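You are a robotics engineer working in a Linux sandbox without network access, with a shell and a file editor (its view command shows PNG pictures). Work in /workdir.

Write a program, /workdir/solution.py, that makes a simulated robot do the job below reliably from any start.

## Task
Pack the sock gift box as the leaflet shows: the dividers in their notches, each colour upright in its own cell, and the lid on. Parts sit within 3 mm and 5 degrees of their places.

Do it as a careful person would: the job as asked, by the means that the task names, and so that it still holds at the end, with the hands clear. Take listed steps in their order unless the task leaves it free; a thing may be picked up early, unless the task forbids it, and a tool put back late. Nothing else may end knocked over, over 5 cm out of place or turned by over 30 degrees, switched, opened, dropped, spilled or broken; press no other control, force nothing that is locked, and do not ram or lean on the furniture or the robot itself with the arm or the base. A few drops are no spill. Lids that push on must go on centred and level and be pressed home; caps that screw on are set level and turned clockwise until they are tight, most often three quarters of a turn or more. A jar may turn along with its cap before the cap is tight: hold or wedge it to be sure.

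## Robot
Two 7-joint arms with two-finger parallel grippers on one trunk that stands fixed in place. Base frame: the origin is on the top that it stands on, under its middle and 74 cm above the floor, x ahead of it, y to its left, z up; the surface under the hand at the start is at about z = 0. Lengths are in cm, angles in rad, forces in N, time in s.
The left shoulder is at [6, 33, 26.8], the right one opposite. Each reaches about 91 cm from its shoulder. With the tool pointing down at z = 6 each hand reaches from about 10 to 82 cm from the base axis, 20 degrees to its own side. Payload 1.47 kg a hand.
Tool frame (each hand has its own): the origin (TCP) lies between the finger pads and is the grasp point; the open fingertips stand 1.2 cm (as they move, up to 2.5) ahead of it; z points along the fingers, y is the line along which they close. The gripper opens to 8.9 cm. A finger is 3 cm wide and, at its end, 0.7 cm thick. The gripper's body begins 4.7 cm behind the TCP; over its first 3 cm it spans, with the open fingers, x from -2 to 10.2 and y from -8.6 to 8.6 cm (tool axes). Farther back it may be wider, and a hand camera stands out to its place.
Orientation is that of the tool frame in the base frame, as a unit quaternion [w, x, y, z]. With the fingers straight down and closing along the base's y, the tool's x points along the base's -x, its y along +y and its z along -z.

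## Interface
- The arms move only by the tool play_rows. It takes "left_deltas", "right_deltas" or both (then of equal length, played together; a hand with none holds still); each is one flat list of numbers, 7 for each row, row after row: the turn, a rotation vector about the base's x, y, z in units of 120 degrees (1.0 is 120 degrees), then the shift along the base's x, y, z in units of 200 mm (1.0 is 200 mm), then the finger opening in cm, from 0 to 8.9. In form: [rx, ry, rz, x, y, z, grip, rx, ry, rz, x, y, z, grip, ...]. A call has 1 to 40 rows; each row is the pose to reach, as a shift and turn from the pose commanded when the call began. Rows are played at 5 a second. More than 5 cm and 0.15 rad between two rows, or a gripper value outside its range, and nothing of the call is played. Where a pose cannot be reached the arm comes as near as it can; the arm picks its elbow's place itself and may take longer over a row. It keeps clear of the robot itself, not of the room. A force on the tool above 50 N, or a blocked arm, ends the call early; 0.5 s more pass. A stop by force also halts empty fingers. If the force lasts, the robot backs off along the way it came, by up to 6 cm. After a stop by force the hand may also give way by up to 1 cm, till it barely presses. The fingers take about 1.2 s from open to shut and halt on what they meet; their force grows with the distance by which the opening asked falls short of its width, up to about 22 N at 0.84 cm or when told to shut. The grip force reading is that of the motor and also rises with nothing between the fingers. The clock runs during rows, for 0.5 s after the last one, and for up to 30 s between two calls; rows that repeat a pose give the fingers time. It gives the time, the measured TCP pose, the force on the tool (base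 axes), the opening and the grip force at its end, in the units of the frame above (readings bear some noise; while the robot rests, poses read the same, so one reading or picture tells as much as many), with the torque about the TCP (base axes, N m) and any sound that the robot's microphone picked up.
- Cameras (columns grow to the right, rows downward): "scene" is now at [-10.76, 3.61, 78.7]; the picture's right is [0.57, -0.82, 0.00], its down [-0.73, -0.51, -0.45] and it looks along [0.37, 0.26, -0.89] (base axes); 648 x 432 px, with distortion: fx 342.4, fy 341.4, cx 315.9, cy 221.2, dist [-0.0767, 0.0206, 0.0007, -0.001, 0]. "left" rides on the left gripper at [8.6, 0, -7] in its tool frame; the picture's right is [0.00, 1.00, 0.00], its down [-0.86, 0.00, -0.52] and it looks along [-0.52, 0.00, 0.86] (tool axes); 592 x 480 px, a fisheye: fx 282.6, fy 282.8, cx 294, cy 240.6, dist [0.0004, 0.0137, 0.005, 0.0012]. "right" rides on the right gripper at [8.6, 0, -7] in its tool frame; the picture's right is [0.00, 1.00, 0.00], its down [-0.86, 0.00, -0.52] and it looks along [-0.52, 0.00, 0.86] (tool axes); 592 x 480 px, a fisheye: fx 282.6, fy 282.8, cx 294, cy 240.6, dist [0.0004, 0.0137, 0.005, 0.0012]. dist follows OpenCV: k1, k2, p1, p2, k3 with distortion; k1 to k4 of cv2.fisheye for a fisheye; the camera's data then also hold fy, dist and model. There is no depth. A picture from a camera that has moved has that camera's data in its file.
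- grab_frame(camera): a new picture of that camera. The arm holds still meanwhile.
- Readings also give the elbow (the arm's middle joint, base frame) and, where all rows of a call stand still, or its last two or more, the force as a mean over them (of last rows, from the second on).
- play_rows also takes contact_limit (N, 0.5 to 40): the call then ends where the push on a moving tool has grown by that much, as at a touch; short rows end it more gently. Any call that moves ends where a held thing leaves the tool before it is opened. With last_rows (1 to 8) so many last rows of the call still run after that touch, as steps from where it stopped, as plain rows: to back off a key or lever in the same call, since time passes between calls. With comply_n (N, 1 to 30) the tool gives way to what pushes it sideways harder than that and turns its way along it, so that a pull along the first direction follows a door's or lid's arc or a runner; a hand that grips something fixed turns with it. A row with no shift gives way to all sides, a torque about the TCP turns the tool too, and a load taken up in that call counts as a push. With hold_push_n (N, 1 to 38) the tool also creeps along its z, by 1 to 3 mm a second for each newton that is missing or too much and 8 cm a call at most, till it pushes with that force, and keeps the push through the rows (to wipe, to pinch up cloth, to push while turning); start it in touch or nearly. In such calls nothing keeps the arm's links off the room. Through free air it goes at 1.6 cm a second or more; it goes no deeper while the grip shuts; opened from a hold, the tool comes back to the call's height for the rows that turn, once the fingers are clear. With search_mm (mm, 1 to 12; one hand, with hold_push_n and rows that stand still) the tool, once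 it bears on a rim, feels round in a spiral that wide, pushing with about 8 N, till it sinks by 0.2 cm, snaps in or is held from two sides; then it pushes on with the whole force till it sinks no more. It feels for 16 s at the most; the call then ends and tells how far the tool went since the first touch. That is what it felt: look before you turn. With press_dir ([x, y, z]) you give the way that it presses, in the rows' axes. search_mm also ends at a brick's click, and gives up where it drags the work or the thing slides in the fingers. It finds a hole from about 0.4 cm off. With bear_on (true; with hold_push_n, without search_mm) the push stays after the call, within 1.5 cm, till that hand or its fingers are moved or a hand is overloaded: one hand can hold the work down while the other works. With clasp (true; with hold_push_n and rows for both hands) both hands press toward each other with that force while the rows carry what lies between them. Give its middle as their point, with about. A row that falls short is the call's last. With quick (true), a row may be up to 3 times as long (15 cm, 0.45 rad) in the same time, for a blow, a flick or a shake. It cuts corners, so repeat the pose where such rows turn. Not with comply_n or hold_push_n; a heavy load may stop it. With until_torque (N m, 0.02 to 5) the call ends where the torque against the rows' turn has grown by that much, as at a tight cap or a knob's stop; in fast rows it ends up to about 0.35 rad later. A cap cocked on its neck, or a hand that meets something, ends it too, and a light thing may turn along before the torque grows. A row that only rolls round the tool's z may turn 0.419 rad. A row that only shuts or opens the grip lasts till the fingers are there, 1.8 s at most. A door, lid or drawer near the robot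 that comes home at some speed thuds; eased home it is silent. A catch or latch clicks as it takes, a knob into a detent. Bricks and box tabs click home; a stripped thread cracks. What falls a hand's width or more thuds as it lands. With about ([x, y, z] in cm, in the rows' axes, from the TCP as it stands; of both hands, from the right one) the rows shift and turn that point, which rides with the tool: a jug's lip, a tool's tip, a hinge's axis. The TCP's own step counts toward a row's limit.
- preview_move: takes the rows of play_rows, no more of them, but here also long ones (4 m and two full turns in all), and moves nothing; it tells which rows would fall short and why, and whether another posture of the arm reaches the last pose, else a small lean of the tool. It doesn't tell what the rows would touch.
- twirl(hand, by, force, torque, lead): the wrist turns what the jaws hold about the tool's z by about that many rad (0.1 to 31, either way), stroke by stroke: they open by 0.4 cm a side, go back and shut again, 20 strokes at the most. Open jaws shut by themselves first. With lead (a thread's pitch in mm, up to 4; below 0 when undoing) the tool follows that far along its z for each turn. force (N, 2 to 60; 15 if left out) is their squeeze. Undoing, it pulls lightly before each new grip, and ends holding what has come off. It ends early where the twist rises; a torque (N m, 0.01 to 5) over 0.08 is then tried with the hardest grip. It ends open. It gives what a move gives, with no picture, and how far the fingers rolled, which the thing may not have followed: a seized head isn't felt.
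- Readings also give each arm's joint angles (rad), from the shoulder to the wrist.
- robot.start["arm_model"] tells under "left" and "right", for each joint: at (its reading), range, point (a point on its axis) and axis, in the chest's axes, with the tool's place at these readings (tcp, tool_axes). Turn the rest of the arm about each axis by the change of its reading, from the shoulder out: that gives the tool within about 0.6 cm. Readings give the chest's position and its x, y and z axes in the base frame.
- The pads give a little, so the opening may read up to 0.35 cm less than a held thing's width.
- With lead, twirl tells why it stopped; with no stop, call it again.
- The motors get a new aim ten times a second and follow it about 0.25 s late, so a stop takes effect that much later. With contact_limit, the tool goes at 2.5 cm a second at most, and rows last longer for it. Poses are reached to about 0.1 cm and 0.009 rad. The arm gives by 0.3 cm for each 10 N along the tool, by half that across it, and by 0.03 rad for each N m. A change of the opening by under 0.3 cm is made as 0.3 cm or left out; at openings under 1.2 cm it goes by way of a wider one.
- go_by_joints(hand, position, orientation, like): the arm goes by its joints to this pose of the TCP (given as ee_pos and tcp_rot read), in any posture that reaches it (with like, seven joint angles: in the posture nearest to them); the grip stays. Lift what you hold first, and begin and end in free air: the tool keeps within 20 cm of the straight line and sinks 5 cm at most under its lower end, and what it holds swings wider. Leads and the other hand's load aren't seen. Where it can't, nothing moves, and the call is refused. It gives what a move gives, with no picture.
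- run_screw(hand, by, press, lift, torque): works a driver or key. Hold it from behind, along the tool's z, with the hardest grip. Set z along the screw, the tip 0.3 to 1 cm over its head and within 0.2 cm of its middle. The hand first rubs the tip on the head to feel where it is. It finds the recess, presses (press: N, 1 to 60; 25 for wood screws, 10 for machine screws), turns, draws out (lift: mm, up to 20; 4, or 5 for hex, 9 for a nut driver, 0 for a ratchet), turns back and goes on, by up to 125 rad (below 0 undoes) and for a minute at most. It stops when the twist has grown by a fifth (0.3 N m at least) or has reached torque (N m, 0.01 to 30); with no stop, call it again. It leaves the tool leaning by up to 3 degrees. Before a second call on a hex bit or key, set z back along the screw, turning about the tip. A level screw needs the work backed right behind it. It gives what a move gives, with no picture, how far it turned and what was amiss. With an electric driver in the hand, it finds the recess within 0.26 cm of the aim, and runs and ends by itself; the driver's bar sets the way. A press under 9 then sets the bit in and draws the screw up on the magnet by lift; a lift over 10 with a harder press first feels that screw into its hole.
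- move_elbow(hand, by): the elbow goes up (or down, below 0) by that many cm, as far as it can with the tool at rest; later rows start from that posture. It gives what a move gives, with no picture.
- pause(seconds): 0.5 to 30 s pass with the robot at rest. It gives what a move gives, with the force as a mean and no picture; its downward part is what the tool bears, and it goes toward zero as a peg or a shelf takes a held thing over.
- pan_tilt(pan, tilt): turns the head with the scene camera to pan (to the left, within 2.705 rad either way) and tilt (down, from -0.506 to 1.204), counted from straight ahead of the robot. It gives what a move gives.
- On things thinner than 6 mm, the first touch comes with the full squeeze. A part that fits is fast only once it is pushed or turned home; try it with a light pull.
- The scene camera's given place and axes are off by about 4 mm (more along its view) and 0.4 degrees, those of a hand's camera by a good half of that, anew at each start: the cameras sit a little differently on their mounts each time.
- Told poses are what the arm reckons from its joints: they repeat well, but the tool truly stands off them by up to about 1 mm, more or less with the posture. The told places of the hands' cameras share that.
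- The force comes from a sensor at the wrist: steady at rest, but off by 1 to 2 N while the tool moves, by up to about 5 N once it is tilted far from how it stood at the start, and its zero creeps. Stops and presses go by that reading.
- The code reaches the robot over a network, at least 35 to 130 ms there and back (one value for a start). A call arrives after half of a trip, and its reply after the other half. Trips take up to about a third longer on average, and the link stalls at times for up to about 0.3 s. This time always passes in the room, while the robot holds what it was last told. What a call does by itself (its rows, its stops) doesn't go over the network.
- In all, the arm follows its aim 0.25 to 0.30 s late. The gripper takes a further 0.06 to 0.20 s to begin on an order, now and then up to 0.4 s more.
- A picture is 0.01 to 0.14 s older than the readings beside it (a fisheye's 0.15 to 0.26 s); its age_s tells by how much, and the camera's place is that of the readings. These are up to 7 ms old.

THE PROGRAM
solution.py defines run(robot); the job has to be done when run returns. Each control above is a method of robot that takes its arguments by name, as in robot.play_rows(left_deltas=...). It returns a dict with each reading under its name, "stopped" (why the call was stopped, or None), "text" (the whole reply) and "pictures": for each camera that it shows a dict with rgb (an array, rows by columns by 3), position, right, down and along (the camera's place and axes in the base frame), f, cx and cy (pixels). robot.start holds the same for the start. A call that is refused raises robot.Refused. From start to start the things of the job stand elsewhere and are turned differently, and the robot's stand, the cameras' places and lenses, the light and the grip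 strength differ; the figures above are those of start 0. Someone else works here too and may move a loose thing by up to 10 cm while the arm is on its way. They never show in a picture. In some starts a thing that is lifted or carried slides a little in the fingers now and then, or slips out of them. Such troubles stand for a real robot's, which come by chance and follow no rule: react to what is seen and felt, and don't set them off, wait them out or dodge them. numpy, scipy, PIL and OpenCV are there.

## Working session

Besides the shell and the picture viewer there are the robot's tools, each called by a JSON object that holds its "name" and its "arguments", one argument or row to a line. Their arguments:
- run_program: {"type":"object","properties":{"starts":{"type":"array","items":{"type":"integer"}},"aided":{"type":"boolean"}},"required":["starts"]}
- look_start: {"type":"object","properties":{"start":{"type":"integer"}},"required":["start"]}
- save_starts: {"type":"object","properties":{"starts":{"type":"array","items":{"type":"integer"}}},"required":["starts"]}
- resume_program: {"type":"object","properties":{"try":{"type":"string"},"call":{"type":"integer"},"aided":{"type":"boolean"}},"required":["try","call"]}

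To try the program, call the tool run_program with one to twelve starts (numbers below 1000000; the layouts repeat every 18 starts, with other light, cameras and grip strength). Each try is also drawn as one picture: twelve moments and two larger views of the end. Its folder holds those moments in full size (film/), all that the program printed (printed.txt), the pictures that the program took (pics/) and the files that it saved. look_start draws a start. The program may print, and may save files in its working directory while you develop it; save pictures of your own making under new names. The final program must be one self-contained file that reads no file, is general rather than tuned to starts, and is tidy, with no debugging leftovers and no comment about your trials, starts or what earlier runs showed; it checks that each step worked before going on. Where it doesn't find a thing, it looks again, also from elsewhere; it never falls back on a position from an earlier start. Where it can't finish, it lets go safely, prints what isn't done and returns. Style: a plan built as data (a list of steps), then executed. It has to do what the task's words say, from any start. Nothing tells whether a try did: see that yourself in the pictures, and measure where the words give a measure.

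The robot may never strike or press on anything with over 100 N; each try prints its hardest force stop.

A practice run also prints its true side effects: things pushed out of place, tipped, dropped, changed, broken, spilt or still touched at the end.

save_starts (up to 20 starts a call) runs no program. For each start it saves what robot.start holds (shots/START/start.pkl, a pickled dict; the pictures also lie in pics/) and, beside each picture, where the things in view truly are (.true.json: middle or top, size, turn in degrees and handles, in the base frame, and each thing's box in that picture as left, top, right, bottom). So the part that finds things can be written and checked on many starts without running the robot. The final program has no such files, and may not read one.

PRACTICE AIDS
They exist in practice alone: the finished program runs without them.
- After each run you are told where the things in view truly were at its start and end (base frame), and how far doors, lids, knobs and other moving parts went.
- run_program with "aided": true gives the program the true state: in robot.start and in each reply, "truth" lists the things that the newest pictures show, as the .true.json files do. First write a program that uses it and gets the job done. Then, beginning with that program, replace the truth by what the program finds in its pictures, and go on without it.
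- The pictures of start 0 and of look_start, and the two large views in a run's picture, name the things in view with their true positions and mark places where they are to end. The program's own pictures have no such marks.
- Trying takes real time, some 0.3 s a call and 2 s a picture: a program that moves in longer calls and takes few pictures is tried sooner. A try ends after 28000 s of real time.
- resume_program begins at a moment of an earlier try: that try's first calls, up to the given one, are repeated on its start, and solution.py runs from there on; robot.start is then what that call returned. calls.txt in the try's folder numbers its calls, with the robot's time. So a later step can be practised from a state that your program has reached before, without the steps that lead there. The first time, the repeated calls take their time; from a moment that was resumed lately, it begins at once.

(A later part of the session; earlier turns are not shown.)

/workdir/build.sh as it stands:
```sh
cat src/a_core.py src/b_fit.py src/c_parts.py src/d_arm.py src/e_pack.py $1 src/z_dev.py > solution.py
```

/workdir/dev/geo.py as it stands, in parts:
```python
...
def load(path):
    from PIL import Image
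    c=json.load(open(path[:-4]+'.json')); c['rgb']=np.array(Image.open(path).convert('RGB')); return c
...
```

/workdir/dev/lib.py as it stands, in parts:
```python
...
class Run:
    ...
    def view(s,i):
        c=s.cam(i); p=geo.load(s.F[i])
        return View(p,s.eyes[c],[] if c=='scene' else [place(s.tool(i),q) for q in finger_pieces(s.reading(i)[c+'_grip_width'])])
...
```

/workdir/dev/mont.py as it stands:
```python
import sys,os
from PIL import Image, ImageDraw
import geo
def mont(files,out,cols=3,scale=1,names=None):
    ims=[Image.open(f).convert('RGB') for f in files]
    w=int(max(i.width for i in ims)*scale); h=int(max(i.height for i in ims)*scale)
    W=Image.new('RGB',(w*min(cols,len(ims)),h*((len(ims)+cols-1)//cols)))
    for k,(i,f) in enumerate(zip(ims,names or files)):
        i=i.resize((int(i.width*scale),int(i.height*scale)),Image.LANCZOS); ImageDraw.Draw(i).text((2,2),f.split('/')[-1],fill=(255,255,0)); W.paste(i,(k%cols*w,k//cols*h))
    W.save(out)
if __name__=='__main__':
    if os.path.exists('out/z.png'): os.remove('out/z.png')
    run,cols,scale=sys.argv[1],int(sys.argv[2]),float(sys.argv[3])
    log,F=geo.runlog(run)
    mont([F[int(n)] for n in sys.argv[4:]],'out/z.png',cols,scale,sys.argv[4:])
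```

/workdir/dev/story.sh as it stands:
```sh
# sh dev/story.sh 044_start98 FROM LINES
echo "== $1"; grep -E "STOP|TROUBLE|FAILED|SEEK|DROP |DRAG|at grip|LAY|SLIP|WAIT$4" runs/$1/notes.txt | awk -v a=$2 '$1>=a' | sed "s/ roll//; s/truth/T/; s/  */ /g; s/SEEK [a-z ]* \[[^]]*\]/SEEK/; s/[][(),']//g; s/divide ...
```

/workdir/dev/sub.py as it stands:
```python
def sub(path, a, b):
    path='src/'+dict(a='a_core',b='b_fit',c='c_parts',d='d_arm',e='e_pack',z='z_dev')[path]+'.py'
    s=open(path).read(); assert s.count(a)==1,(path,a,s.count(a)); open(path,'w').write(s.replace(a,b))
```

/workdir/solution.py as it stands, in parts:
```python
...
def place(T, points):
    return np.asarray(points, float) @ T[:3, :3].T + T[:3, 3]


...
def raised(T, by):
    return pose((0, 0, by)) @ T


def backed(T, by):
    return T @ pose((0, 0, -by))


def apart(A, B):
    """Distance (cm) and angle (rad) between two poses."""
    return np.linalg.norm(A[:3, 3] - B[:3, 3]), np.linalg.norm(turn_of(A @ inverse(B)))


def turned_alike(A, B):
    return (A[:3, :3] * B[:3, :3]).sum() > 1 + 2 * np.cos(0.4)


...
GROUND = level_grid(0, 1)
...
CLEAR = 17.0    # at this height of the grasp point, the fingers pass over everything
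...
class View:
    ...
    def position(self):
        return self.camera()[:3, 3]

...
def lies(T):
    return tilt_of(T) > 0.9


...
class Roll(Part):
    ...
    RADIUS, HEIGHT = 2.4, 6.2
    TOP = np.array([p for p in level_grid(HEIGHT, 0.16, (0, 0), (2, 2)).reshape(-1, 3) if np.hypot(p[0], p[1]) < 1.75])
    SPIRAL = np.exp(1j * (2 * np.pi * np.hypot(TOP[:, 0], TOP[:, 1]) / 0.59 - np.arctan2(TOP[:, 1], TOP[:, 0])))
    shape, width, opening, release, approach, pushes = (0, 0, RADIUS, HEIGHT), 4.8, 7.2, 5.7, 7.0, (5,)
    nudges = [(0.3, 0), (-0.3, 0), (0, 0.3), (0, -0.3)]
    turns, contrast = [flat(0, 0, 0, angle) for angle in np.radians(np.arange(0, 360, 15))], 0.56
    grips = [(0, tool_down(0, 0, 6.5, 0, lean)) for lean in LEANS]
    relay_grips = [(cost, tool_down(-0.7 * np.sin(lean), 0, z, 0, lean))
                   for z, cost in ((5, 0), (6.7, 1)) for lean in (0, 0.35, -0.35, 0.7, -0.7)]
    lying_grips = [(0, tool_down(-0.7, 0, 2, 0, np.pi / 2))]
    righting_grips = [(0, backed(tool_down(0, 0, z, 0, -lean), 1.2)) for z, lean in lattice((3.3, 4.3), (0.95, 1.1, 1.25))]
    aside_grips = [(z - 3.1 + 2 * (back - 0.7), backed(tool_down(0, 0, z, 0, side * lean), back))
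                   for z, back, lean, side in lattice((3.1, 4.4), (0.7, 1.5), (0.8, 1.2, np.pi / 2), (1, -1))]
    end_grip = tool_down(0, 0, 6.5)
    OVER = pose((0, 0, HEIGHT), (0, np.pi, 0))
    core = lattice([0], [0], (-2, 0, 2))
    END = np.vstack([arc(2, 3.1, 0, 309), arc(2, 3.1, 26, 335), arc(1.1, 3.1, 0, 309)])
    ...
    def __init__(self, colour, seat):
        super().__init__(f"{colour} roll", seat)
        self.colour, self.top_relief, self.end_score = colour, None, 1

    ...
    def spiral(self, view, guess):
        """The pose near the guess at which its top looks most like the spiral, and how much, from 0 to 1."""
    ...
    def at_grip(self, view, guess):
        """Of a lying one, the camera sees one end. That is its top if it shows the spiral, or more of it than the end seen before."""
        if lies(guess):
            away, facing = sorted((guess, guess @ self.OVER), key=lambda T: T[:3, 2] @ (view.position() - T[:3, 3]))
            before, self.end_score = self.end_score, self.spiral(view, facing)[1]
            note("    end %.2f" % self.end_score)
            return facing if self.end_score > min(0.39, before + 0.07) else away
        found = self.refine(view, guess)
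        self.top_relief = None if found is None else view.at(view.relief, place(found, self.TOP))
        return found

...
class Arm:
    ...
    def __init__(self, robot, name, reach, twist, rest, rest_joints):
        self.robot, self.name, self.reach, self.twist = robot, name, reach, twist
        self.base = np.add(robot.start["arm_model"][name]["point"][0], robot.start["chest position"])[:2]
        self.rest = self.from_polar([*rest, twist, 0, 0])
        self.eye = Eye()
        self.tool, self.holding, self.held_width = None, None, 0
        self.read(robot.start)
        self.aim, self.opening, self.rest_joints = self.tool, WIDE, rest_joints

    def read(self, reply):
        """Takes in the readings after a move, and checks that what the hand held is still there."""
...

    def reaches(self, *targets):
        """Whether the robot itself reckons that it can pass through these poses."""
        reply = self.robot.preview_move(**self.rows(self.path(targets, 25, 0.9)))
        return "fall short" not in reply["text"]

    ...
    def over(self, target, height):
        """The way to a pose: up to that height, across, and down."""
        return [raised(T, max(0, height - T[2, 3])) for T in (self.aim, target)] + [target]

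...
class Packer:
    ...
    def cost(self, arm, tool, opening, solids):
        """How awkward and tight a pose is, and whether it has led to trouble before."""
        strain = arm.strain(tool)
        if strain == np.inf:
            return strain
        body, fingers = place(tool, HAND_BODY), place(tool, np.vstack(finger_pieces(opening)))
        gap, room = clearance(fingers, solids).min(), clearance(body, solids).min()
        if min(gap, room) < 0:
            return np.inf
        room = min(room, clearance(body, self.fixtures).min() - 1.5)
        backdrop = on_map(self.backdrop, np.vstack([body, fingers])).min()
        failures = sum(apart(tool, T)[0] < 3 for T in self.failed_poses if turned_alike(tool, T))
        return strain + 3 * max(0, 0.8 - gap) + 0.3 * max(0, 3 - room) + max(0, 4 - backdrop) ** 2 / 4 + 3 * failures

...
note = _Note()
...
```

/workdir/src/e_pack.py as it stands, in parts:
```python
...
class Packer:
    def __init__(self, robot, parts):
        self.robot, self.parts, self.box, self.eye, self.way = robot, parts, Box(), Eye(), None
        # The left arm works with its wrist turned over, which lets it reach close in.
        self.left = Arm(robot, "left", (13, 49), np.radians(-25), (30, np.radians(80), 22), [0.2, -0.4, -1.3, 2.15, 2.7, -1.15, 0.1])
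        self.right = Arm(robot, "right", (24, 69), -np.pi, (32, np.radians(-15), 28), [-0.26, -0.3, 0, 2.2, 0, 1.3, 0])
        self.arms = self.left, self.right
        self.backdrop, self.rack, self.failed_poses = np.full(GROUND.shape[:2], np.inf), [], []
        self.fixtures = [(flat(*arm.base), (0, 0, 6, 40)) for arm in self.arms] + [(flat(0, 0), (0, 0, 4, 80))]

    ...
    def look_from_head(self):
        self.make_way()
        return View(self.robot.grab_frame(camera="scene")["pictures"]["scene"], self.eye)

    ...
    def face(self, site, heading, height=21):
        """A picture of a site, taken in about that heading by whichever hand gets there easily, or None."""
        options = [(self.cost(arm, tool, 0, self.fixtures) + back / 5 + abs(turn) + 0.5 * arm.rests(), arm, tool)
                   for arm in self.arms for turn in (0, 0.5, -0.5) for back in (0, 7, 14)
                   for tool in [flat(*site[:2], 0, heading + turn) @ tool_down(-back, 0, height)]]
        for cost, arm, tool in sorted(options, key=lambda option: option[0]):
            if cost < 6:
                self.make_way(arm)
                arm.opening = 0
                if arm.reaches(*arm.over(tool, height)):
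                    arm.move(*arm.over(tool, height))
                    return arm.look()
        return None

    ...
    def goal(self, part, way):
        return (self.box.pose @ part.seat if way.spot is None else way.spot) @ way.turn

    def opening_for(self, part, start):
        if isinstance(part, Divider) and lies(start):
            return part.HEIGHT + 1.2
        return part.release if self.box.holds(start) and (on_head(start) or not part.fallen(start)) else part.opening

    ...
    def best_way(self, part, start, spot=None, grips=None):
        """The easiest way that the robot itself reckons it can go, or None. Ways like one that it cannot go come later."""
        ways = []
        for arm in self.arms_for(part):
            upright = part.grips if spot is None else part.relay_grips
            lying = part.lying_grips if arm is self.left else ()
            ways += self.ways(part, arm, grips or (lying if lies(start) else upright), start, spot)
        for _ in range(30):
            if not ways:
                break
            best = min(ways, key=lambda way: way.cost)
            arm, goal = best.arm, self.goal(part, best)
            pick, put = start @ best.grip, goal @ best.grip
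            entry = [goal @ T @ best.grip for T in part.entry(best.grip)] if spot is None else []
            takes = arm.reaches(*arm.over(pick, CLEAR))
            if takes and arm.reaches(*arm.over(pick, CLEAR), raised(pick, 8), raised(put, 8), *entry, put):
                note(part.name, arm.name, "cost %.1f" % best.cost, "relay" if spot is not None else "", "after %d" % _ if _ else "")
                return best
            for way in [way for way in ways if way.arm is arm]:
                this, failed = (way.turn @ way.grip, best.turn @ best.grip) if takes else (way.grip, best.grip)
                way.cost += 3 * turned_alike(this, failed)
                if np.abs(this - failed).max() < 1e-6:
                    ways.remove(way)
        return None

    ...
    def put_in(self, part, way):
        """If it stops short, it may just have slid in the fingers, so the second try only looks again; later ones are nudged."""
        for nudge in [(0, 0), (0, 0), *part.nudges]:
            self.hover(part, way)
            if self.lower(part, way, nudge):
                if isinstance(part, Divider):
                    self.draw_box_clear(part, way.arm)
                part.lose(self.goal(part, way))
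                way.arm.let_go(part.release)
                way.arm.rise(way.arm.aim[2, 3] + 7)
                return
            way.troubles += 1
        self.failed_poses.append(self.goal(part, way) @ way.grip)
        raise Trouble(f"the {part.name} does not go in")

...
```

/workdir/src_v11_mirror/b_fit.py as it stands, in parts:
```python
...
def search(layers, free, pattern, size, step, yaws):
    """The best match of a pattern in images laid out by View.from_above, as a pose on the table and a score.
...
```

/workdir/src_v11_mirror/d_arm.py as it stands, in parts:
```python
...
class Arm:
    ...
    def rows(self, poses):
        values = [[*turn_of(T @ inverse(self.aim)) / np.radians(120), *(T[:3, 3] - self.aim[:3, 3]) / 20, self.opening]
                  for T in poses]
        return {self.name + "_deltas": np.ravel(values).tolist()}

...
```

{"name": "resume_program", "arguments": {
  "try": "046_start90",
  "call": 359,
  "aided": true
}}

```text
start 90: the program ran to its end; ended at 723 s after 326 calls; force stops 0; side effects: none; picture: runs/047_start90/film.png
truly, at the start (base frame, cm): sock box middle [24.7, 30.0, 2.2], turned -92.0 degrees; long divider middle [22.4, 62.0, 3.1], turned -57.0 degrees; short divider middle [13.9, 56.4, 3.1], turned -57.0 degrees; short divider middle [16.7, 58.3, 3.1], turned -57.0 degrees; short divider middle [19.6, 60.1, 3.1], turned -57.0 degrees; red sock roll middle [33.8, -7.6, 3.1], turned -63.0 degrees; orange sock roll middle [18.1, -6.3, 3.1], turned -25.0 degrees; yellow sock roll middle [38.0, 1.1, 3.1], turned 19.0 degrees; green sock roll middle [11.6, 21.7, 3.1], turned 77.0 degrees; white sock roll middle [26.2, 11.9, 3.1], turned 93.0 degrees; blue sock roll middle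 [39.0, 12.3, 3.1], turned 144.0 degrees; pink sock roll middle [16.8, 4.1, 3.1], turned 166.0 degrees; purple sock roll middle [25.2, 3.9, 3.1], turned -109.0 degrees; sock box lid middle [40.7, 31.1, 3.2], turned -89.0 degrees; slotted block middle [18.1, 59.2, 1.2], turned -57.0 degrees; taped stock carton middle [58.0, -21.0, 6.5], turned -88.0 degrees
truly, at the end (base frame, cm): sock box middle [23.4, 29.6, 2.2], turned -92.0 degrees; long divider middle [23.5, 29.6, 2.3], turned -92.0 degrees; short divider middle [23.7, 35.4, 2.3], turned 178.0 degrees; short divider middle [23.5, 29.6, 2.3], turned 178.0 degrees; short divider middle [23.3, 23.8, 2.3], turned 178.0 degrees; red sock roll middle [26.7, 38.2, 3.5], turned 15.0 degrees; orange sock roll middle [26.5, 32.4, 3.5], turned -13.0 degrees; yellow sock roll middle [26.3, 26.6, 3.5], turned 46.0 degrees; green sock roll middle [4.4, 22.3, 3.1], turned 101.0 degrees; white sock roll middle [26.2, 11.9, 3.1], turned 93.0 degrees; blue sock roll middle [39.0, 12.3, 3.1], turned 144.0 degrees; pink sock roll middle [16.8, 4.1, 3.1], turned 166.0 degrees; purple sock roll middle [25.2, 3.9, 3.1], turned -109.0 degrees; sock box lid middle [40.8, 31.1, 3.2], turned -88.0 degrees; slotted block middle [18.2, 59.2, 1.2], turned -57.0 degrees; taped stock carton middle [58.0, -21.0, 6.5], turned -88.0 degrees
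.    .    .
-1.00     .    .    .    .    .    .    . 1.4-    .    . 0.6- 2.6+
(4.4, 22.3) right
 0.00  9.9- 9.9- 1.7- 9.9- 9.9- 9.9- 9.9- 9.9- 9.9- 9.9- 9.9- 9.9-
 0.35  9.9- 2.1- 0.5- 9.9- 1.0- 9.9- 9.9- 9.9- 9.9- 9.9- 9.9- 9.9-
-0.35  9.9- 9.9- 9.9- 9.9- 9.9- 9.9- 9.9- 9.9- 9.9- 9.9- 9.9- 9.9-
 0.70  9.9- 1.6- 9.9- 9.9- 0.4+ 3.2+ 9.9- 9.9- 9.9- 9.9- 9.9- 9.9-
-0.70  9.9- 9.9- 9.9- 9.9- 9.9- 9.9- 9.9- 2.3- 9.9- 9.9- 9.9- 3.2-
 1.00  9.9- 9.9- 9.9- 9.9- 9.9+ 9.9+ 9.9- 9.9- 9.9- 9.9- 9.9- 9.9-
-1.00  9.9- 9.9- 9.9- 9.9- 9.9- 9.9- 9.9- 1.4- 9.9- 9.9+ 0.6+ 2.6+
(3, 15) left
 0.00  0.6+ 0.5+    . 1.4- 0.2- 0.6- 0.6- 0.0- 0.8+ 0.8- 0.2+ 0.6+
 0.35  0.6+ 1.2-    .    . 0.7- 0.8- 0.4- 1.1-    .    .    . 0.6+
-0.35  0.4+ 1.5+    .    .    . 0.6- 0.6- 0.7-    .    . 0.7- 0.8-
 0.70  0.6- 1.8-    .    . 1.1- 0.8- 0.5- 1.3-    .    .    . 0.6+
-0.70  0.3+ 1.8+    .    .    . 0.6- 0.6- 1.3-    .    . 1.1- 0.8-
 1.00     .    .    .    .    .    .    .    .    .    .    .    .
-1.00  0.3+ 1.7+    .    . 1.9- 0.6- 0.6-    .    .    .    . 0.8-
(3, 15) right
 0.00  0.6- 0.0- 1.4- 9.9- 0.7- 0.6+ 0.6- 0.0- 0.8- 0.8- 0.2- 0.6-
 0.35  0.6- 0.7- 9.9- 9.9- 1.2+ 0.8+ 0.4+ 0.5- 9.9- 9.9- 0.8- 0.6-
-0.35  0.4- 0.5- 9.9- 9.9- 1.3- 0.6- 0.6+ 0.7+ 9.9- 9.9- 0.7- 0.8+
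 0.70  0.6- 1.3- 9.9- 9.9- 1.6+ 0.8+ 0.5+ 1.0- 9.9- 9.9- 0.9- 0.6-
-0.70  0.3- 1.0- 9.9- 9.9- 1.4- 0.6- 0.6+ 1.3- 9.9- 9.9- 1.1+ 0.8+
 1.00  9.9- 9.9- 9.9- 9.9- 9.9+ 9.9+ 9.9+ 9.9+ 9.9- 9.9- 9.9- 9.9-
-1.00  0.3- 1.2- 9.9- 9.9- 2.3- 0.6- 0.6- 9.9- 9.9- 9.9- 9.9+ 0.8+
(6, 7) left
 0.00     .    .    .    .    .    .    . 1.1- 0.9-    .    .    .
 0.35     .    .    .    .    .    . 0.7- 0.0- 0.0+ 0.4+    .    .
-0.35  1.2-    .    .    .    .    .    .    .    .    .    .    .
 0.70     .    .    .    .    .    . 0.1- 0.3- 0.9+    . 2.3-    .
-0.70  1.1+ 1.5+    .    . 2.3-    .    .    .    .    .    .    .
 1.00     .    .    .    .    .    .    .    .    .    .    .    .
-1.00  0.5+ 0.5+    .    . 2.2-    .    .    .    .    .    . 1.8-
(6, 7) right
 0.00  9.9- 9.9- 9.9- 9.9+ 9.9+ 9.9+ 9.9+ 1.1+ 0.9+ 9.9+ 9.9+ 9.9+
 0.35  9.9- 9.9- 9.9- 9.9- 9.9+ 9.9+ 0.7+ 0.0+ 0.0+ 0.4+ 9.9+ 9.9+
-0.35  1.2- 9.9- 9.9- 9.9+ 9.9+ 9.9+ 9.9- 9.9- 9.9- 9.9+ 9.9+ 9.9+
 0.70  9.9- 9.9- 9.9- 9.9- 9.9+ 9.9+ 0.1+ 0.3+ 0.3+ 0.9- 1.7- 9.9+
-0.70  1.1- 1.2- 1.5- 9.9- 2.2- 9.9+ 9.9- 9.9- 9.9- 9.9- 9.9+ 9.9+
 1.00  9.9- 9.9- 9.9- 9.9- 9.9+ 9.9+ 9.9+ 9.9+ 9.9+ 9.9- 9.9- 9.9-
-1.00  0.5- 0.2- 0.8- 9.9- 1.6- 9.9+ 9.9- 9.9- 9.9- 9.9- 9.9+ 1.8+
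cpu 3
```

```bash
cd /workdir && cat dev/rs.sh; cat dev/exp3.py | head -40; python - <<'E'
import pickle,numpy as np
np.set_printoptions(precision=2,suppress=True,linewidth=200)
L=pickle.load(open('runs/046_start90/log.pkl','rb'))
for i in (381,382,450,451):
    print(i,L[i][0],{k:np.reshape(v,(-1,7))[:,3:]*[20,20,20,1] for k,v in L[i][1].items()})
for i in (383,384,386,452,453,455,456): print(i,L[i][2]['left_joint angles'],L[i][2]['left_elbow'])
E
```

```text
(OMP_NUM_THREADS=1 python dev/rseek.py 0 2 $1 > out/o1.txt 2>&1) & OMP_NUM_THREADS=1 python dev/rseek.py 1 2 $1 > out/o2.txt 2>&1; wait
cat out/o1.txt out/o2.txt | sort -k2,3 > out/o.txt; grep -v ^ok out/o.txt; grep -c ^ok out/o.txt
def run(robot):
    p=Packer(robot,[]); L,R=p.arms; L.opening=0
    def show(tag):
        L.look(); T=[t for t in robot.truth if t['name'].startswith('short') and t['centre'][0]>27]
        print(tag, L.tool[:3,3], L.width, T); return T
    L.travel(tool_down(34,52,16,0))
    L.move(tool_down(34,52,7,0)@pose(turn=(.5,0,0)))
    L.set_opening(3); L.move(raised(L.aim,8)); L.move(tool_down(30,52,16,0))
    t=show('dropped')[0]
    robot._t=t
    c=t['centre']; yaw=wrap(np.radians(t['yaw']),np.pi)
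    G=tool_down(c[0],c[1],2.15,yaw); L.opening=4.9
    L.move(raised(G,3)); show('hover')
    L.move(raised(G,-.4),step=.2,touch=2); print('touch',L.tool[:3,3])
    L.move(raised(L.aim,.2)); L.set_opening(0); r=robot.pause(seconds=.5); print(L.tool[:3,3],L.width,r['left_contact_force'],r['left_finger_force'])
    L.move(raised(L.aim,14),step=1); show('lifted')
    L.move(L.aim@pose(turn=(0,0,1))); show('turned')
381 preview_move {'left_deltas': array([[  0.  ,   0.  ,   0.  ,   0.  ],
       [ 15.39, -14.98,  -1.25,   0.  ],
       [ 14.97, -32.91,  -2.5 ,   0.  ],
       [  3.97, -42.26,  -3.75,   0.  ],
       [ -6.9 , -40.32,  -5.  ,   0.  ],
       [ -6.9 , -40.32, -17.  ,   0.  ]])}
382 preview_move {'left_deltas': array([[  0.  ,   0.  ,   0.  ,   0.  ],
       [ 15.39, -14.98,  -1.25,   0.  ],
       [ 14.97, -32.91,  -2.5 ,   0.  ],
       [  3.97, -42.26,  -3.75,   0.  ],
       [ -6.9 , -40.32,  -5.  ,   0.  ],
       [ -6.9 , -40.32, -17.  ,   0.  ],
       [ -6.9 , -40.32,  -9.  ,   0.  ],
       [  2.57, -50.49,  -9.  ,   0.  ],
       [  2.57, -50.49, -17.  ,   0.  ]])}
450 preview_move {'left_deltas': array([[  0.  ,   0.  ,   0.  ,   0.  ],
       [ 15.46, -15.  ,  -1.25,   0.  ],
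       [ 15.04, -33.01,  -2.5 ,   0.  ],
       [  3.95, -42.43,  -3.75,   0.  ],
       [ -7.03, -40.47,  -5.  ,   0.  ],
       [ -7.03, -40.47, -17.  ,   0.  ]])}
451 preview_move {'left_deltas': array([[  0.  ,   0.  ,   0.  ,   0.  ],
       [ 15.46, -15.  ,  -1.25,   0.  ],
       [ 15.04, -33.01,  -2.5 ,   0.  ],
       [  3.95, -42.43,  -3.75,   0.  ],
       [ -7.03, -40.47,  -5.  ,   0.  ],
       [ -7.03, -40.47, -17.  ,   0.  ],
       [ -7.03, -40.47,  -9.  ,   0.  ],
       [ -3.45, -46.22,  -9.  ,   0.  ],
       [  3.01, -50.43,  -9.  ,   0.  ],
       [  3.01, -50.43, -17.  ,   0.  ]])}
383 [1.751, -0.354, 0.333, 2.672, 3.061, -1.1, 2.62] [5.3, 38.71, 55.99]
384 [1.724, -0.171, 0.421, 2.737, 3.021, -0.873, 2.744] [3.9, 33.59, 56.49]
386 [1.724, -0.166, 0.421, 2.738, 3.019, -0.869, 2.747] [3.9, 33.49, 56.51]
452 [2.25, -0.499, -0.742, 2.674, 3.06, -1.096, 0.873] [15.39, 39.01, 54.39]
453 [2.435, -0.337, -1.018, 2.737, 3.06, -0.864, 0.757] [14.29, 34.2, 55.4]
455 [2.747, -0.257, -1.395, 2.751, 3.061, -0.731, 0.677] [14.0, 30.71, 55.4]
456 [2.922, -0.305, -1.534, 2.772, 2.99, -0.675, 0.778] [15.6, 29.81, 54.8]
```

```bash
cd /workdir && cat dev/mm.py; python dev/mm.py 3 0.75 46_98:743 46_98:837 46_98:493; grep -h "  end " runs/046_*/notes.txt | awk '{print $3}' | sort | tr '\n' ' '
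```

```text
import sys; sys.path.insert(0,'dev')
import geo,os
from mont import mont
if os.path.exists('out/z.png'): os.remove('out/z.png')
fs=[geo.runlog(a.split(':')[0])[1][int(a.split(':')[1])] for a in sys.argv[3:]]
mont(fs,'out/z.png',int(sys.argv[1]),float(sys.argv[2]),sys.argv[3:])
0.23 0.25 0.26 0.30 0.30 0.31 0.33 0.40 0.42 0.46 0.49 0.50 0.50 0.52 0.63 0.67 
```

View /workdir/out/z.png

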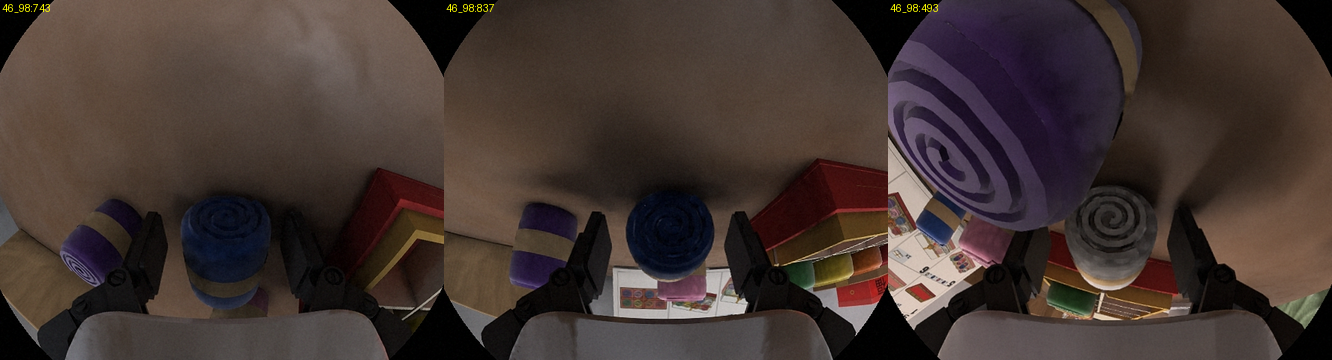

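```bash
cd /workdir && sh dev/story.sh 046_start124 340 22; grep -E "green" runs/046_start124/notes.txt | grep -E "SEEK|DROP " | tail -3 | cut -c1-200; ls runs/046_start124/film | tail -3
```

```text
== 046_start124

346 DROP green 1 5 25.78 11.0 14.3
347 SLIP green right 25.78 11. 14.3 
380 SEEK 25.88 11.4  5.33 58 T 25.8 11.4 5.6 59.0 62
412 LAY None None None
412 DRAG 0. 0. left 0.0
412 WAIT green
423 DROP white 1 0 22.97 8.97 14.29
424 SLIP white right 22.97 8.97 14.29
441 SEEK 21.81 1.62 3.1  0 T 21.8 1.6 3.1 115.0 0
506 LAY None None
506 WAIT purple
561 LAY None None None
561 DRAG 0. 0. left 0.0
561 TROUBLE no arm reaches the green and its place
594 SEEK 25.88 11.39 5.29 58 T 25.8 11.4 5.6 59.0 62
646 LAY None None None
646 DRAG 0. 0. left 0.0
646 TROUBLE no arm reaches the green and its place
679 SEEK 25.87 11.4  5.29 57 T 25.8 11.4 5.6 59.0 62
731 LAY None None None
731 DRAG 0. 0. left 0.0
1020   SEEK green roll [23.26 11.38  3.64] (([25.89, 11.4 ,  5.29]), 58) truth [([25.8, 11.4, 5.6], 59.0, 62)]
1091   SEEK green roll [23.46 11.51  3.66] (([26.  , 11.45,  5.43]), 55) truth [([25.8, 11.4, 5.6], 59.0, 62)]
1105   SEEK green roll [23.26 11.42  3.59] (([25.87, 11.4 ,  5.25]), 57) truth [([25.8, 11.4, 5.6], 59.0, 62)]
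09_1180s.png
10_1630s.png
11_1865s.png
```

```bash
cd /workdir && python dev/calls.py 46_124 350 381 | grep pic; python dev/mm.py 3 0.75 46_124:373 46_124:377 46_124:380 2>&1 | tail -1; sed -n 100,145p src/a_core.py | tail -34; sed -n 1,60p src/c_parts.py
```

```text
354 pic left
357 pic left
360 pic left
366 pic right
370 pic left
377 pic right
380 pic right
KeyError: 373
    """What a map laid out like GROUND holds under these points."""
    cells = np.int32(np.round(points[:, :2] - GROUND[0, 0, :2]))
    return values[tuple(np.clip(cells, 0, np.subtract(values.shape, 1)).T)]


# ------------------------------------------------------------ the hand (cm, tool frame)

WIDE = 8.9      # the widest opening
WRIST = 25.0    # how far the wrist lies behind the grasp point
CLEAR = 17.0    # at this height of the grasp point, the fingers pass over everything


def lattice(*axes):
    return np.array(list(itertools.product(*axes)), float)


def fingertip(opening):
    return 2.5 - 1.3 * (max(opening, 0) / WIDE) ** 2.5


def finger_pieces(opening):
    """Points on the convex pieces of both fingers: tip, shank and link."""
    tip, inner, across = fingertip(opening), opening / 2, (-1.5, 0, 1.5)
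    pieces = [lattice(across, (inner, inner + 0.7), (tip, tip - 0.9, tip - 1.7)),
              lattice(across, (inner, inner + 1.15), (tip - 1.7, tip - 3.3, tip - 5)),
              np.vstack([lattice(across, (inner + 0.3, inner + 1.9), [tip - 4.5]),
                         lattice(across, (inner + 0.3, max(5.5, inner + 4)), [-4.7])])]
    return [piece * [1, side, 1] for piece in pieces for side in (1, -1)]


HAND_BODY = np.vstack([lattice((-2, 2), (-8.6, -4, 0, 4, 8.6), (-4.7, -7.7)), lattice((6, 10.2), (-2.5, 2.5), (-4.7, -9)),
                       lattice((-4, 4), (-4, 4), (-10, -17, -WRIST))])




# --------------------------------------------------------------- the parts (cm)
# Each part's frame lies in the middle of its underside, x along its length. The box's y points away from the robot.
# A shape is (half length, half width, rounding, height); a solid is a pose with a shape.

PITCH, FLOOR, SHOULDER, RIM = 5.8, 0.4, 3.0, 4.4    # cell spacing; heights of the floor, the red wall and the liner
BOX_SHAPE, SLOT_SHAPE = (12.25, 6.45, 0, RIM), (5, 1.7, 0, 1.7)    # a slot is the rack's piece round one divider
HALF_TURNS = [flat(0, 0), flat(0, 0, 0, np.pi)]
LEANS = (0, 0.26, -0.26)
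SLIDES = [(0, 0, down, 0, tilt, 0) for down in (0, 0.45) for tilt in (0, 0.09, -0.09, 0.2, -0.2)]    # in the tool's frame

COLOURS = ("red", "orange", "yellow", "green", "white", "blue", "pink", "purple")    # back row, then front row, from the left

# Colours relative to the table: middle and spread of View.tone.
TONES = {
    "red": ((0.85, -0.23, -0.45), (0.28, 0.16, 0.9)),
    "orange": ((0.43, 0.5, -0.1), (0.16, 0.22, 0.8)),
    "yellow": ((-0.06, 0.8, 0.0), (0.11, 0.3, 0.8)),
    "green": ((-0.72, 0.22, -0.3), (0.3, 0.25, 1.0)),
    "white": ((-0.21, -0.18, 0.5), (0.1, 0.11, 0.7)),
    "blue": ((-0.52, -0.72, -0.3), (0.25, 0.3, 1.0)),
    "pink": ((0.24, -0.39, 0.25), (0.18, 0.16, 0.8)),
    "purple": ((0.12, -0.84, -0.35), (0.22, 0.28, 1.0)),
    "liner": ((0.03, 0.4, 0.45), (0.14, 0.2, 0.45)),
    "floor": ((0.92, -0.13, -0.15), (0.25, 0.18, 0.8)),
    "ribbon": ((0.02, 0.6, 0.4), (0.11, 0.24, 0.5)),
    "card": ((-0.16, -0.1, 0.6), (0.1, 0.13, 0.6)),
    "paper": ((-0.06, 0.11, 0.35), (0.08, 0.08, 0.5)),
}

RIM_OUTLINE = np.concatenate(
    [strip([c - 2.3, s * 5.85, RIM], [c + 2.3, s * 5.85, RIM], 0.4) for s in (1, -1) for c in (-8.7, -2.9, 2.9, 8.7)] +
    [strip([s * 11.65, c - 2.3, RIM], [s * 11.65, c + 2.3, RIM], 0.4) for s in (1, -1) for c in (-2.9, 2.9)])


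def clearance(points, solids):
    """Distance of each point from the nearest solid, negative inside it."""
    distance = np.full(points.shape[:-1], np.inf)
    for T, (half_u, half_v, rounding, height) in solids:
        u, v, w = np.moveaxis(place(inverse(T), points), -1, 0)
        beside = off_rectangle(u, v, half_u, half_v) - rounding
        distance = np.minimum(distance, off_rectangle(np.maximum(beside + 50, 0), w - height / 2, 50, height / 2))
    return distance


def nearest_colour(tone):
    """Which of the rolls' colours a tone is. Sheen may wash a colour out towards white."""
    hues, washed = np.array([TONES[name][0][:2] for name in COLOURS]), np.linspace(-0.2, 0.4, 7)[:, None, None]
    return COLOURS[np.linalg.norm(hues + washed * (TONES["white"][0][:2] - hues) - tone[:2], axis=-1).min(0).argmin()]


def lies(T):
    return tilt_of(T) > 0.9


def on_head(T):
    return tilt_of(T) > 2.8
```

```bash
cd /workdir && python dev/mm.py 3 0.75 46_124:366 46_124:377 46_124:380
```

```text
(no output)
```

View /workdir/out/z.png

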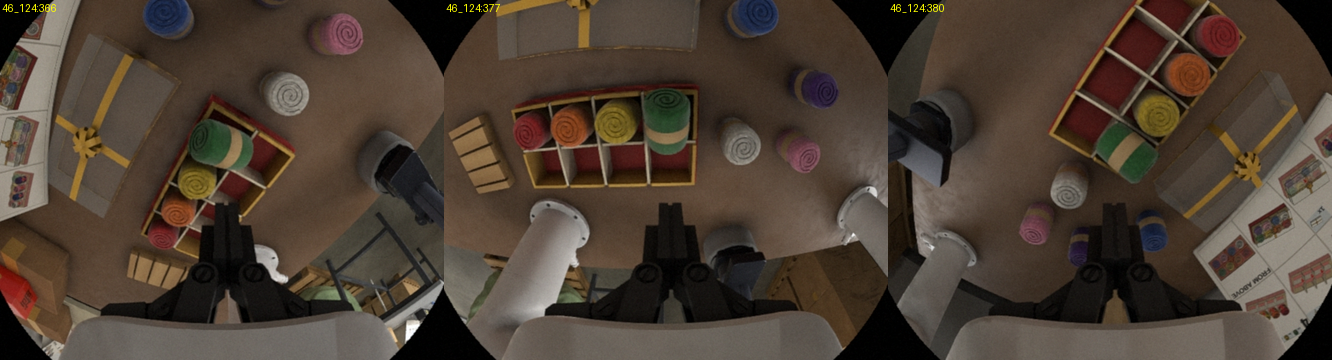

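```bash
cd /workdir && python - <<'E'
exec(open('dev/sub.py').read())
sub('c',"self.colour, self.top_relief, self.end_score = colour, None, 1","self.colour, self.top_relief, self.ends_seen = colour, None, []")
sub('c','''"""Of a lying one, the camera sees one end. That is its top if it shows the spiral, or more of it than the end seen before."""
        if lies(guess):
            away, facing = sorted((guess, guess @ self.OVER), key=lambda T: T[:3, 2] @ (view.position() - T[:3, 3]))
            before, self.end_score = self.end_score, self.spiral(view, facing)[1]
            note("    end %.2f" % self.end_score)
            return facing if self.end_score > min(0.39, before + 0.07) else away
''','''"""Of a lying one, the camera sees one end. Its top is the end that has looked most like the spiral; an unseen end counts as middling."""
        if lies(guess):
            both = guess, guess @ self.OVER
            facing = max(both, key=lambda T: T[:3, 2] @ (view.position() - T[:3, 3]))
            self.ends_seen.append((facing, self.spiral(view, facing)[1]))
            note("    end %.2f" % self.ends_seen[-1][1])
            return max(both, key=lambda T: max((score for seen, score in self.ends_seen if apart(seen, T)[0] < 1.5), default=0.39))
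''')
sub('c',"for lean in (0, 0.35, -0.35, 0.7, -0.7)]","for lean in (0, 0.35, -0.35, 0.7, -0.7, -1)]")
sub('d',"self.tool, self.holding, self.held_width = None, None, 0","self.tool, self.holding, self.held_width, self.failed_poses = None, None, 0, []")
sub('d','''    def reaches(self, *targets):
        """Whether the robot itself reckons that it can pass through these poses."""
''','''    def reaches(self, opening, *targets):
        """Whether the robot itself reckons that it can pass through these poses with that opening, which it then keeps in mind."""
        self.opening = opening
''')
sub('e',"self.backdrop, self.rack, self.failed_poses = np.full(GROUND.shape[:2], np.inf), [], []","self.backdrop, self.rack = np.full(GROUND.shape[:2], np.inf), []")
sub('e','''                arm.opening = 0
                if arm.reaches(*arm.over(tool, height)):''','''                if arm.reaches(0, *arm.over(tool, height)):''')
sub('e','''            takes = arm.reaches(*arm.over(pick, CLEAR))
            if takes and arm.reaches(*arm.over(pick, CLEAR), raised(pick, 8), raised(put, 8), *entry, put):
''','''            approach = *arm.over(backed(pick, 2.5), CLEAR), pick
            takes = arm.reaches(self.opening_for(part, start), *approach)
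            if takes and arm.reaches(part.width, *approach, raised(pick, 8), raised(put, 8), *entry, put):
''')
sub('e','''                return best
            for way in''','''                return best
            if not takes:
                arm.failed_poses.append(pick)
            for way in''')
s=open('src/e_pack.py').read()
s=s.replace("self.failed_poses.append(self.goal(part, way) @ way.grip)","way.arm.failed_poses.append(self.goal(part, way) @ way.grip)").replace("self.failed_poses","arm.failed_poses")
open('src/e_pack.py','w').write(s)
E
grep -n "reaches(\|failed_poses" src/*.py | cut -c1-170
cat > dev/cont.py <<'E'

# ---- development only: go on from a resumed state
_pack0, _ready0 = Packer.pack, Packer.find_box
def _find(s):
    _ready0(s); s.look_from_head()
    for part in s.parts:
        c = place(s.box.pose @ part.seat, [0, 0, dict(Divider=1.9, Roll=3.1, Lid=3.2)[type(part).__name__]])
        if any(part.name.replace(' roll', '') in t['name'] and np.linalg.norm(c - t['centre']) < 2 and t['tilt'] < 5 for t in note.r.truth) or isinstance(part, Divider):
            s.box.contents.append(part); part.pose = None
    print('already in', [p.name for p in s.box.contents])
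Packer.find_box = _find
Packer.pack = lambda s, part, *a: None if part in s.box.contents else _pack0(s, part, *a)
E
sh build.sh; cat dev/cont.py >> solution.py
```

```text
src/d_arm.py:21:        self.tool, self.holding, self.held_width, self.failed_poses = None, None, 0, []
src/d_arm.py:82:    def reaches(self, opening, *targets):
src/e_pack.py:170:                if arm.reaches(0, *arm.over(tool, height)):
src/e_pack.py:284:        failures = sum(apart(tool, T)[0] < 3 for T in arm.failed_poses if turned_alike(tool, T))
src/e_pack.py:328:            takes = arm.reaches(self.opening_for(part, start), *approach)
src/e_pack.py:329:            if takes and arm.reaches(part.width, *approach, raised(pick, 8), raised(put, 8), *entry, put):
src/e_pack.py:333:                arm.failed_poses.append(pick)
src/e_pack.py:429:        arm.failed_poses.append(tool)
src/e_pack.py:431:        arm.failed_poses.pop()
src/e_pack.py:444:        arm.failed_poses.append(stands @ way.grip)
src/e_pack.py:447:        arm.failed_poses.pop()
src/e_pack.py:455:        arm.failed_poses.append(tool)
src/e_pack.py:470:        arm.failed_poses.pop()
src/e_pack.py:541:        way.arm.failed_poses.append(self.goal(part, way) @ way.grip)
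```

{"name": "resume_program", "arguments": {
  "try": "046_start90",
  "call": 359,
  "aided": true
}}

```text
start 90: the program crashed; ended at 1080 s after 900 calls; force stops 0; side effects: none; picture: runs/048_start90/film.png
truly, at the start (base frame, cm): sock box middle [24.7, 30.0, 2.2], turned -92.0 degrees; long divider middle [22.4, 62.0, 3.1], turned -57.0 degrees; short divider middle [13.9, 56.4, 3.1], turned -57.0 degrees; short divider middle [16.7, 58.3, 3.1], turned -57.0 degrees; short divider middle [19.6, 60.1, 3.1], turned -57.0 degrees; red sock roll middle [33.8, -7.6, 3.1], turned -63.0 degrees; orange sock roll middle [18.1, -6.3, 3.1], turned -25.0 degrees; yellow sock roll middle [38.0, 1.1, 3.1], turned 19.0 degrees; green sock roll middle [11.6, 21.7, 3.1], turned 77.0 degrees; white sock roll middle [26.2, 11.9, 3.1], turned 93.0 degrees; blue sock roll middle [39.0, 12.3, 3.1], turned 144.0 degrees; pink sock roll middle [16.8, 4.1, 3.1], turned 166.0 degrees; purple sock roll middle [25.2, 3.9, 3.1], turned -109.0 degrees; sock box lid middle [40.7, 31.1, 3.2], turned -89.0 degrees; slotted block middle [18.1, 59.2, 1.2], turned -57.0 degrees; taped stock carton middle [58.0, -21.0, 6.5], turned -88.0 degrees
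truly, at the end (base frame, cm): sock box middle [23.4, 29.6, 2.2], turned -92.0 degrees; long divider middle [23.5, 29.6, 2.3], turned -92.0 degrees; short divider middle [23.7, 35.4, 2.3], turned 178.0 degrees; short divider middle [23.5, 29.6, 2.3], turned 178.0 degrees; short divider middle [23.3, 23.8, 2.3], turned 178.0 degrees; red sock roll middle [26.7, 38.2, 3.5], turned 15.0 degrees; orange sock roll middle [26.5, 32.4, 3.5], turned -13.0 degrees; yellow sock roll middle [26.3, 26.7, 3.5], turned 46.0 degrees; green sock roll middle [4.4, 22.3, 3.1], turned 101.0 degrees; white sock roll middle [20.9, 38.4, 3.5], turned 151.0 degrees; blue sock roll middle [20.7, 32.6, 3.5], turned 172.0 degrees; pink sock roll middle [20.5, 26.8, 3.5], turned 164.0 degrees; purple sock roll middle [20.3, 21.1, 3.5], turned -96.0 degrees; sock box lid middle [40.8, 31.1, 3.2], turned -88.0 degrees; slotted block middle [18.2, 59.2, 1.2], turned -57.0 degrees; taped stock carton middle [58.0, -21.0, 6.5], turned -88.0 degrees
already in ['long divider', 'short divider', 'short divider', 'short divider', 'red roll', 'orange roll', 'yellow roll']
cpu 75
Traceback (most recent call last):
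  File "solution.py", line 1868, in run
    _run(r)
    ~~~~^^^
  File "solution.py", line 1808, in run
    reason = packer.attempt(action, *arguments)
  File "solution.py", line 1781, in attempt
    action(*arguments)
    ~~~~~~^^^^^^^^^^^^
  File "solution.py", line 1756, in recheck
    self.pack(part)
    ~~~~~~~~~^^^^^^
  File "solution.py", line 1883, in <lambda>
    Packer.pack = lambda s, part, *a: None if part in s.box.contents else _pack0(s, part, *a)
                                                                          ~~~~~~^^^^^^^^^^^^^
  File "solution.py", line 1726, in pack
    way = self.choose(part)
  File "solution.py", line 1521, in choose
    ways = [way, *self.detours(part)] if way is None or way.cost > 5 else [way]
           ^^^^^^^^^^^^^^^^^^^^^^^^^^
  File "solution.py", line 1507, in detours
    yield self.way_by(part, self.free_spots(part), part.righting_grips if lies(part.pose) else part.relay_grips, 1)
          ~~~~~~~~~~~^^^^^^^^^^^^^^^^^^^^^^^^^^^^^^^^^^^^^^^^^^^^^^^^^^^^^^^^^^^^^^^^^^^^^^^^^^^^^^^^^^^^^^^^^^^^^^
  File "solution.py", line 1497, in way_by
    relay = onward and self.best_way(part, part.pose, spot, grips)
                       ~~~~~~~~~~~~~^^^^^^^^^^^^^^^^^^^^^^^^^^^^^^
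  File "solution.py", line 1447, in best_way
    if takes and arm.reaches(part.width, *approach, raised(pick, 8), raised(put, 8), *entry, put):
                 ~~~~~~~~~~~^^^^^^^^^^^^^^^^^^^^^^^^^^^^^^^^^^^^^^^^^^^^^^^^^^^^^^^^^^^^^^^^^^^^^
  File "solution.py", line 1039, in reaches
    reply = self.robot.preview_move(**self.rows(self.path(targets, 25, 0.9)))
  File "solution.py", line 1855, in call
    if len(s._log) > note.limit: raise SystemError('too many calls')
                                 ^^^^^^^^^^^^^^^^^^^^^^^^^^^^^^^^^^^
SystemError: too many calls
```

```bash
cd /workdir && grep -v "spiral\|box \[\|match" runs/048_start90/notes.txt | cut -c1-120 | head -30; python - <<'E'
import pickle,numpy as np,re,collections
L=pickle.load(open('runs/048_start90/log.pkl','rb'))
c=collections.Counter()
prev=None
for i,(n,kw,r) in enumerate(L[:460]):
    if n=='preview_move':
        k=list(kw)[0]; rows=np.reshape(kw[k],(-1,7)); t=r['text']
        m=re.search(r'fall short: row (\d+).*?\(row \d+: ([^;]*)',t)
        c[(k[:5],rows[0,6],(m.group(2)[:30], 'early' if int(m.group(1))<len(rows)-3 else 'late') if m else 'ok')]+=1
for k,v in c.most_common(): print(v,k)
E
```

```text
16 calibrated right [ 2.25  1.77  0.01 -0.75  1.92  0.29 -0.04 -0.02 -0.01] [(310, 310), (287, 301), (255, 260), (243, 3
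27 calibrated left [ 0.93 -2.43 -0.    1.   -0.75 -3.05  0.    0.    0.  ] [(299, 312), (312, 312), (236, 292), (240, 29
29 calibrated head [-0.08  0.88 -0.45] [-0.    0.4   0.19 -0.01 -0.   -0.  ] 0.8108974358974359
45 green roll left cost 1.1  after 1
79 green roll right cost 1.1  
111 green roll right cost 1.1  
143 green roll right cost 1.1  
175 green roll right cost 1.1  
207 green roll right cost 1.1  
239 green roll right cost 1.5  
271 green roll right cost 1.1  
303 green roll right cost 1.1  
335 green roll right cost 1.1  
365   LAY [None, None]
365 WAIT green roll
372 white roll left cost 1.7  after 3
383   in hand [-0.06  0.    0.03] 0.3 err [-0.   -0.05 -0.  ] tilt 0 vs 0.2
389   check (([-0.07,  0.05,  0.  ]), 'err [0.09 0.07 0.  ] tilt 0 vs 0.0')
394 blue roll right cost 2.8  
405   in hand [-0.02  0.    0.02] -0.4 err [0.05 0.07 0.01] tilt 1 vs 0.8
411   check (([0.03, 0.03, 0.  ]), 'err [ 0.09 -0.02  0.  ] tilt 0 vs 0.0')
415 pink roll right cost 1.8  
426   in hand [ 0.03 -0.   -0.  ] 0.1 err [0.08 0.03 0.  ] tilt 0 vs 0.1
432   check (([-0., -0.,  0.]), 'err [0.04 0.06 0.  ] tilt 0 vs 0.0')
437 purple roll right cost 1.1  
448   in hand [-0.02  0.    0.06] -0.1 err [ 0.06 -0.   -0.04] tilt 1 vs 0.4
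454   check (([-0.02,  0.03,  0.  ]), 'err [ 0.07 -0.01  0.  ] tilt 0 vs 0.0')
457   check (([-0.03,  0.05,  0.  ]), 'err [0.15 0.08 0.  ] tilt 0 vs 0.0')
457   check (([0.  , 0.05, 0.  ]), 'err [0.13 0.05 0.  ] tilt 0 vs 0.0')
457   check (([-0.02,  0.07,  0.  ]), 'err [ 0.13 -0.02  0.  ] tilt 0 vs 0.0')
77 ('right', np.float64(7.2), ("the arm would meet the robot's", 'late'))
75 ('right', np.float64(7.2), ('the arm would meet the other a', 'late'))
53 ('left_', np.float64(7.2), ('joint 5, 7 at its end (1 is at', 'early'))
37 ('right', np.float64(7.2), ("the arm would meet the robot's", 'early'))
34 ('left_', np.float64(7.2), ("the arm would meet the robot's", 'late'))
17 ('left_', np.float64(7.2), ('joint 1 at its end (1 is at th', 'late'))
16 ('left_', np.float64(7.2), ("the arm would meet the robot's", 'early'))
14 ('right', np.float64(7.2), 'ok')
12 ('right', np.float64(4.8), 'ok')
3 ('left_', np.float64(7.2), ('joint 5, 7 at its end (1 is at', 'late'))
3 ('left_', np.float64(7.2), 'ok')
2 ('left_', np.float64(4.8), 'ok')
2 ('right', np.float64(4.8), ('the arm would meet the other a', 'early'))
1 ('left_', np.float64(4.8), ('joint 5, 7 at its end (1 is at', 'late'))
1 ('right', np.float64(0.0), 'ok')
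```

```bash
cd /workdir && python - <<'E'
exec(open('dev/sub.py').read())
sub('e','''        failures = sum(apart(tool, T)[0] < 3 for T in arm.failed_poses if turned_alike(tool, T))
        return strain + 3 * max(0, 0.8 - gap) + 0.3 * max(0, 3 - room) + max(0, 4 - backdrop) ** 2 / 4 + 3 * failures
''','''        failures = sum(np.inf if np.allclose(tool, T) else 3 * (apart(tool, T)[0] < 3) for T in arm.failed_poses if turned_alike(tool, T))
        return strain + 3 * max(0, 0.8 - gap) + 0.3 * max(0, 3 - room) + max(0, 4 - backdrop) ** 2 / 4 + failures
''')
sub('e','"""How awkward and tight a pose is, and whether it has led to trouble before."""','"""How awkward and tight a pose is. One that has failed is not tried again, and those like it come later."""')
E
sh build.sh; cat dev/cont.py >> solution.py
```

```text
(no output)
```

{"name": "resume_program", "arguments": {
  "try": "046_start90",
  "call": 359,
  "aided": true
}}

```text
start 90: the program ran to its end; ended at 1145 s after 352 calls; force stops 0; side effects: none; picture: runs/049_start90/film.png
truly, at the start (base frame, cm): sock box middle [24.7, 30.0, 2.2], turned -92.0 degrees; long divider middle [22.4, 62.0, 3.1], turned -57.0 degrees; short divider middle [13.9, 56.4, 3.1], turned -57.0 degrees; short divider middle [16.7, 58.3, 3.1], turned -57.0 degrees; short divider middle [19.6, 60.1, 3.1], turned -57.0 degrees; red sock roll middle [33.8, -7.6, 3.1], turned -63.0 degrees; orange sock roll middle [18.1, -6.3, 3.1], turned -25.0 degrees; yellow sock roll middle [38.0, 1.1, 3.1], turned 19.0 degrees; green sock roll middle [11.6, 21.7, 3.1], turned 77.0 degrees; white sock roll middle [26.2, 11.9, 3.1], turned 93.0 degrees; blue sock roll middle [39.0, 12.3, 3.1], turned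 144.0 degrees; pink sock roll middle [16.8, 4.1, 3.1], turned 166.0 degrees; purple sock roll middle [25.2, 3.9, 3.1], turned -109.0 degrees; sock box lid middle [40.7, 31.1, 3.2], turned -89.0 degrees; slotted block middle [18.1, 59.2, 1.2], turned -57.0 degrees; taped stock carton middle [58.0, -21.0, 6.5], turned -88.0 degrees
truly, at the end (base frame, cm): sock box middle [23.4, 29.6, 2.2], turned -92.0 degrees; long divider middle [23.5, 29.6, 2.3], turned -92.0 degrees; short divider middle [23.7, 35.4, 2.3], turned 178.0 degrees; short divider middle [23.5, 29.6, 2.3], turned 178.0 degrees; short divider middle [23.3, 23.8, 2.3], turned 178.0 degrees; red sock roll middle [26.7, 38.2, 3.5], turned 15.0 degrees; orange sock roll middle [26.5, 32.4, 3.5], turned -13.0 degrees; yellow sock roll middle [26.3, 26.7, 3.5], turned 46.0 degrees; green sock roll middle [26.1, 20.8, 3.5], turned 128.0 degrees; white sock roll middle [20.9, 38.4, 3.5], turned 151.0 degrees; blue sock roll middle [20.6, 32.6, 3.5], turned 172.0 degrees; pink sock roll middle [20.5, 26.9, 3.5], turned 164.0 degrees; purple sock roll middle [20.2, 21.1, 3.5], turned -96.0 degrees; sock box lid middle [23.4, 29.6, 6.2], turned -92.0 degrees; slotted block middle [18.2, 59.2, 1.2], turned -57.0 degrees; taped stock carton middle [58.0, -21.0, 6.5], turned -88.0 degrees
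already in ['long divider', 'short divider', 'short divider', 'short divider', 'red roll', 'orange roll', 'yellow roll']
The box is packed and closed.
cpu 29
```

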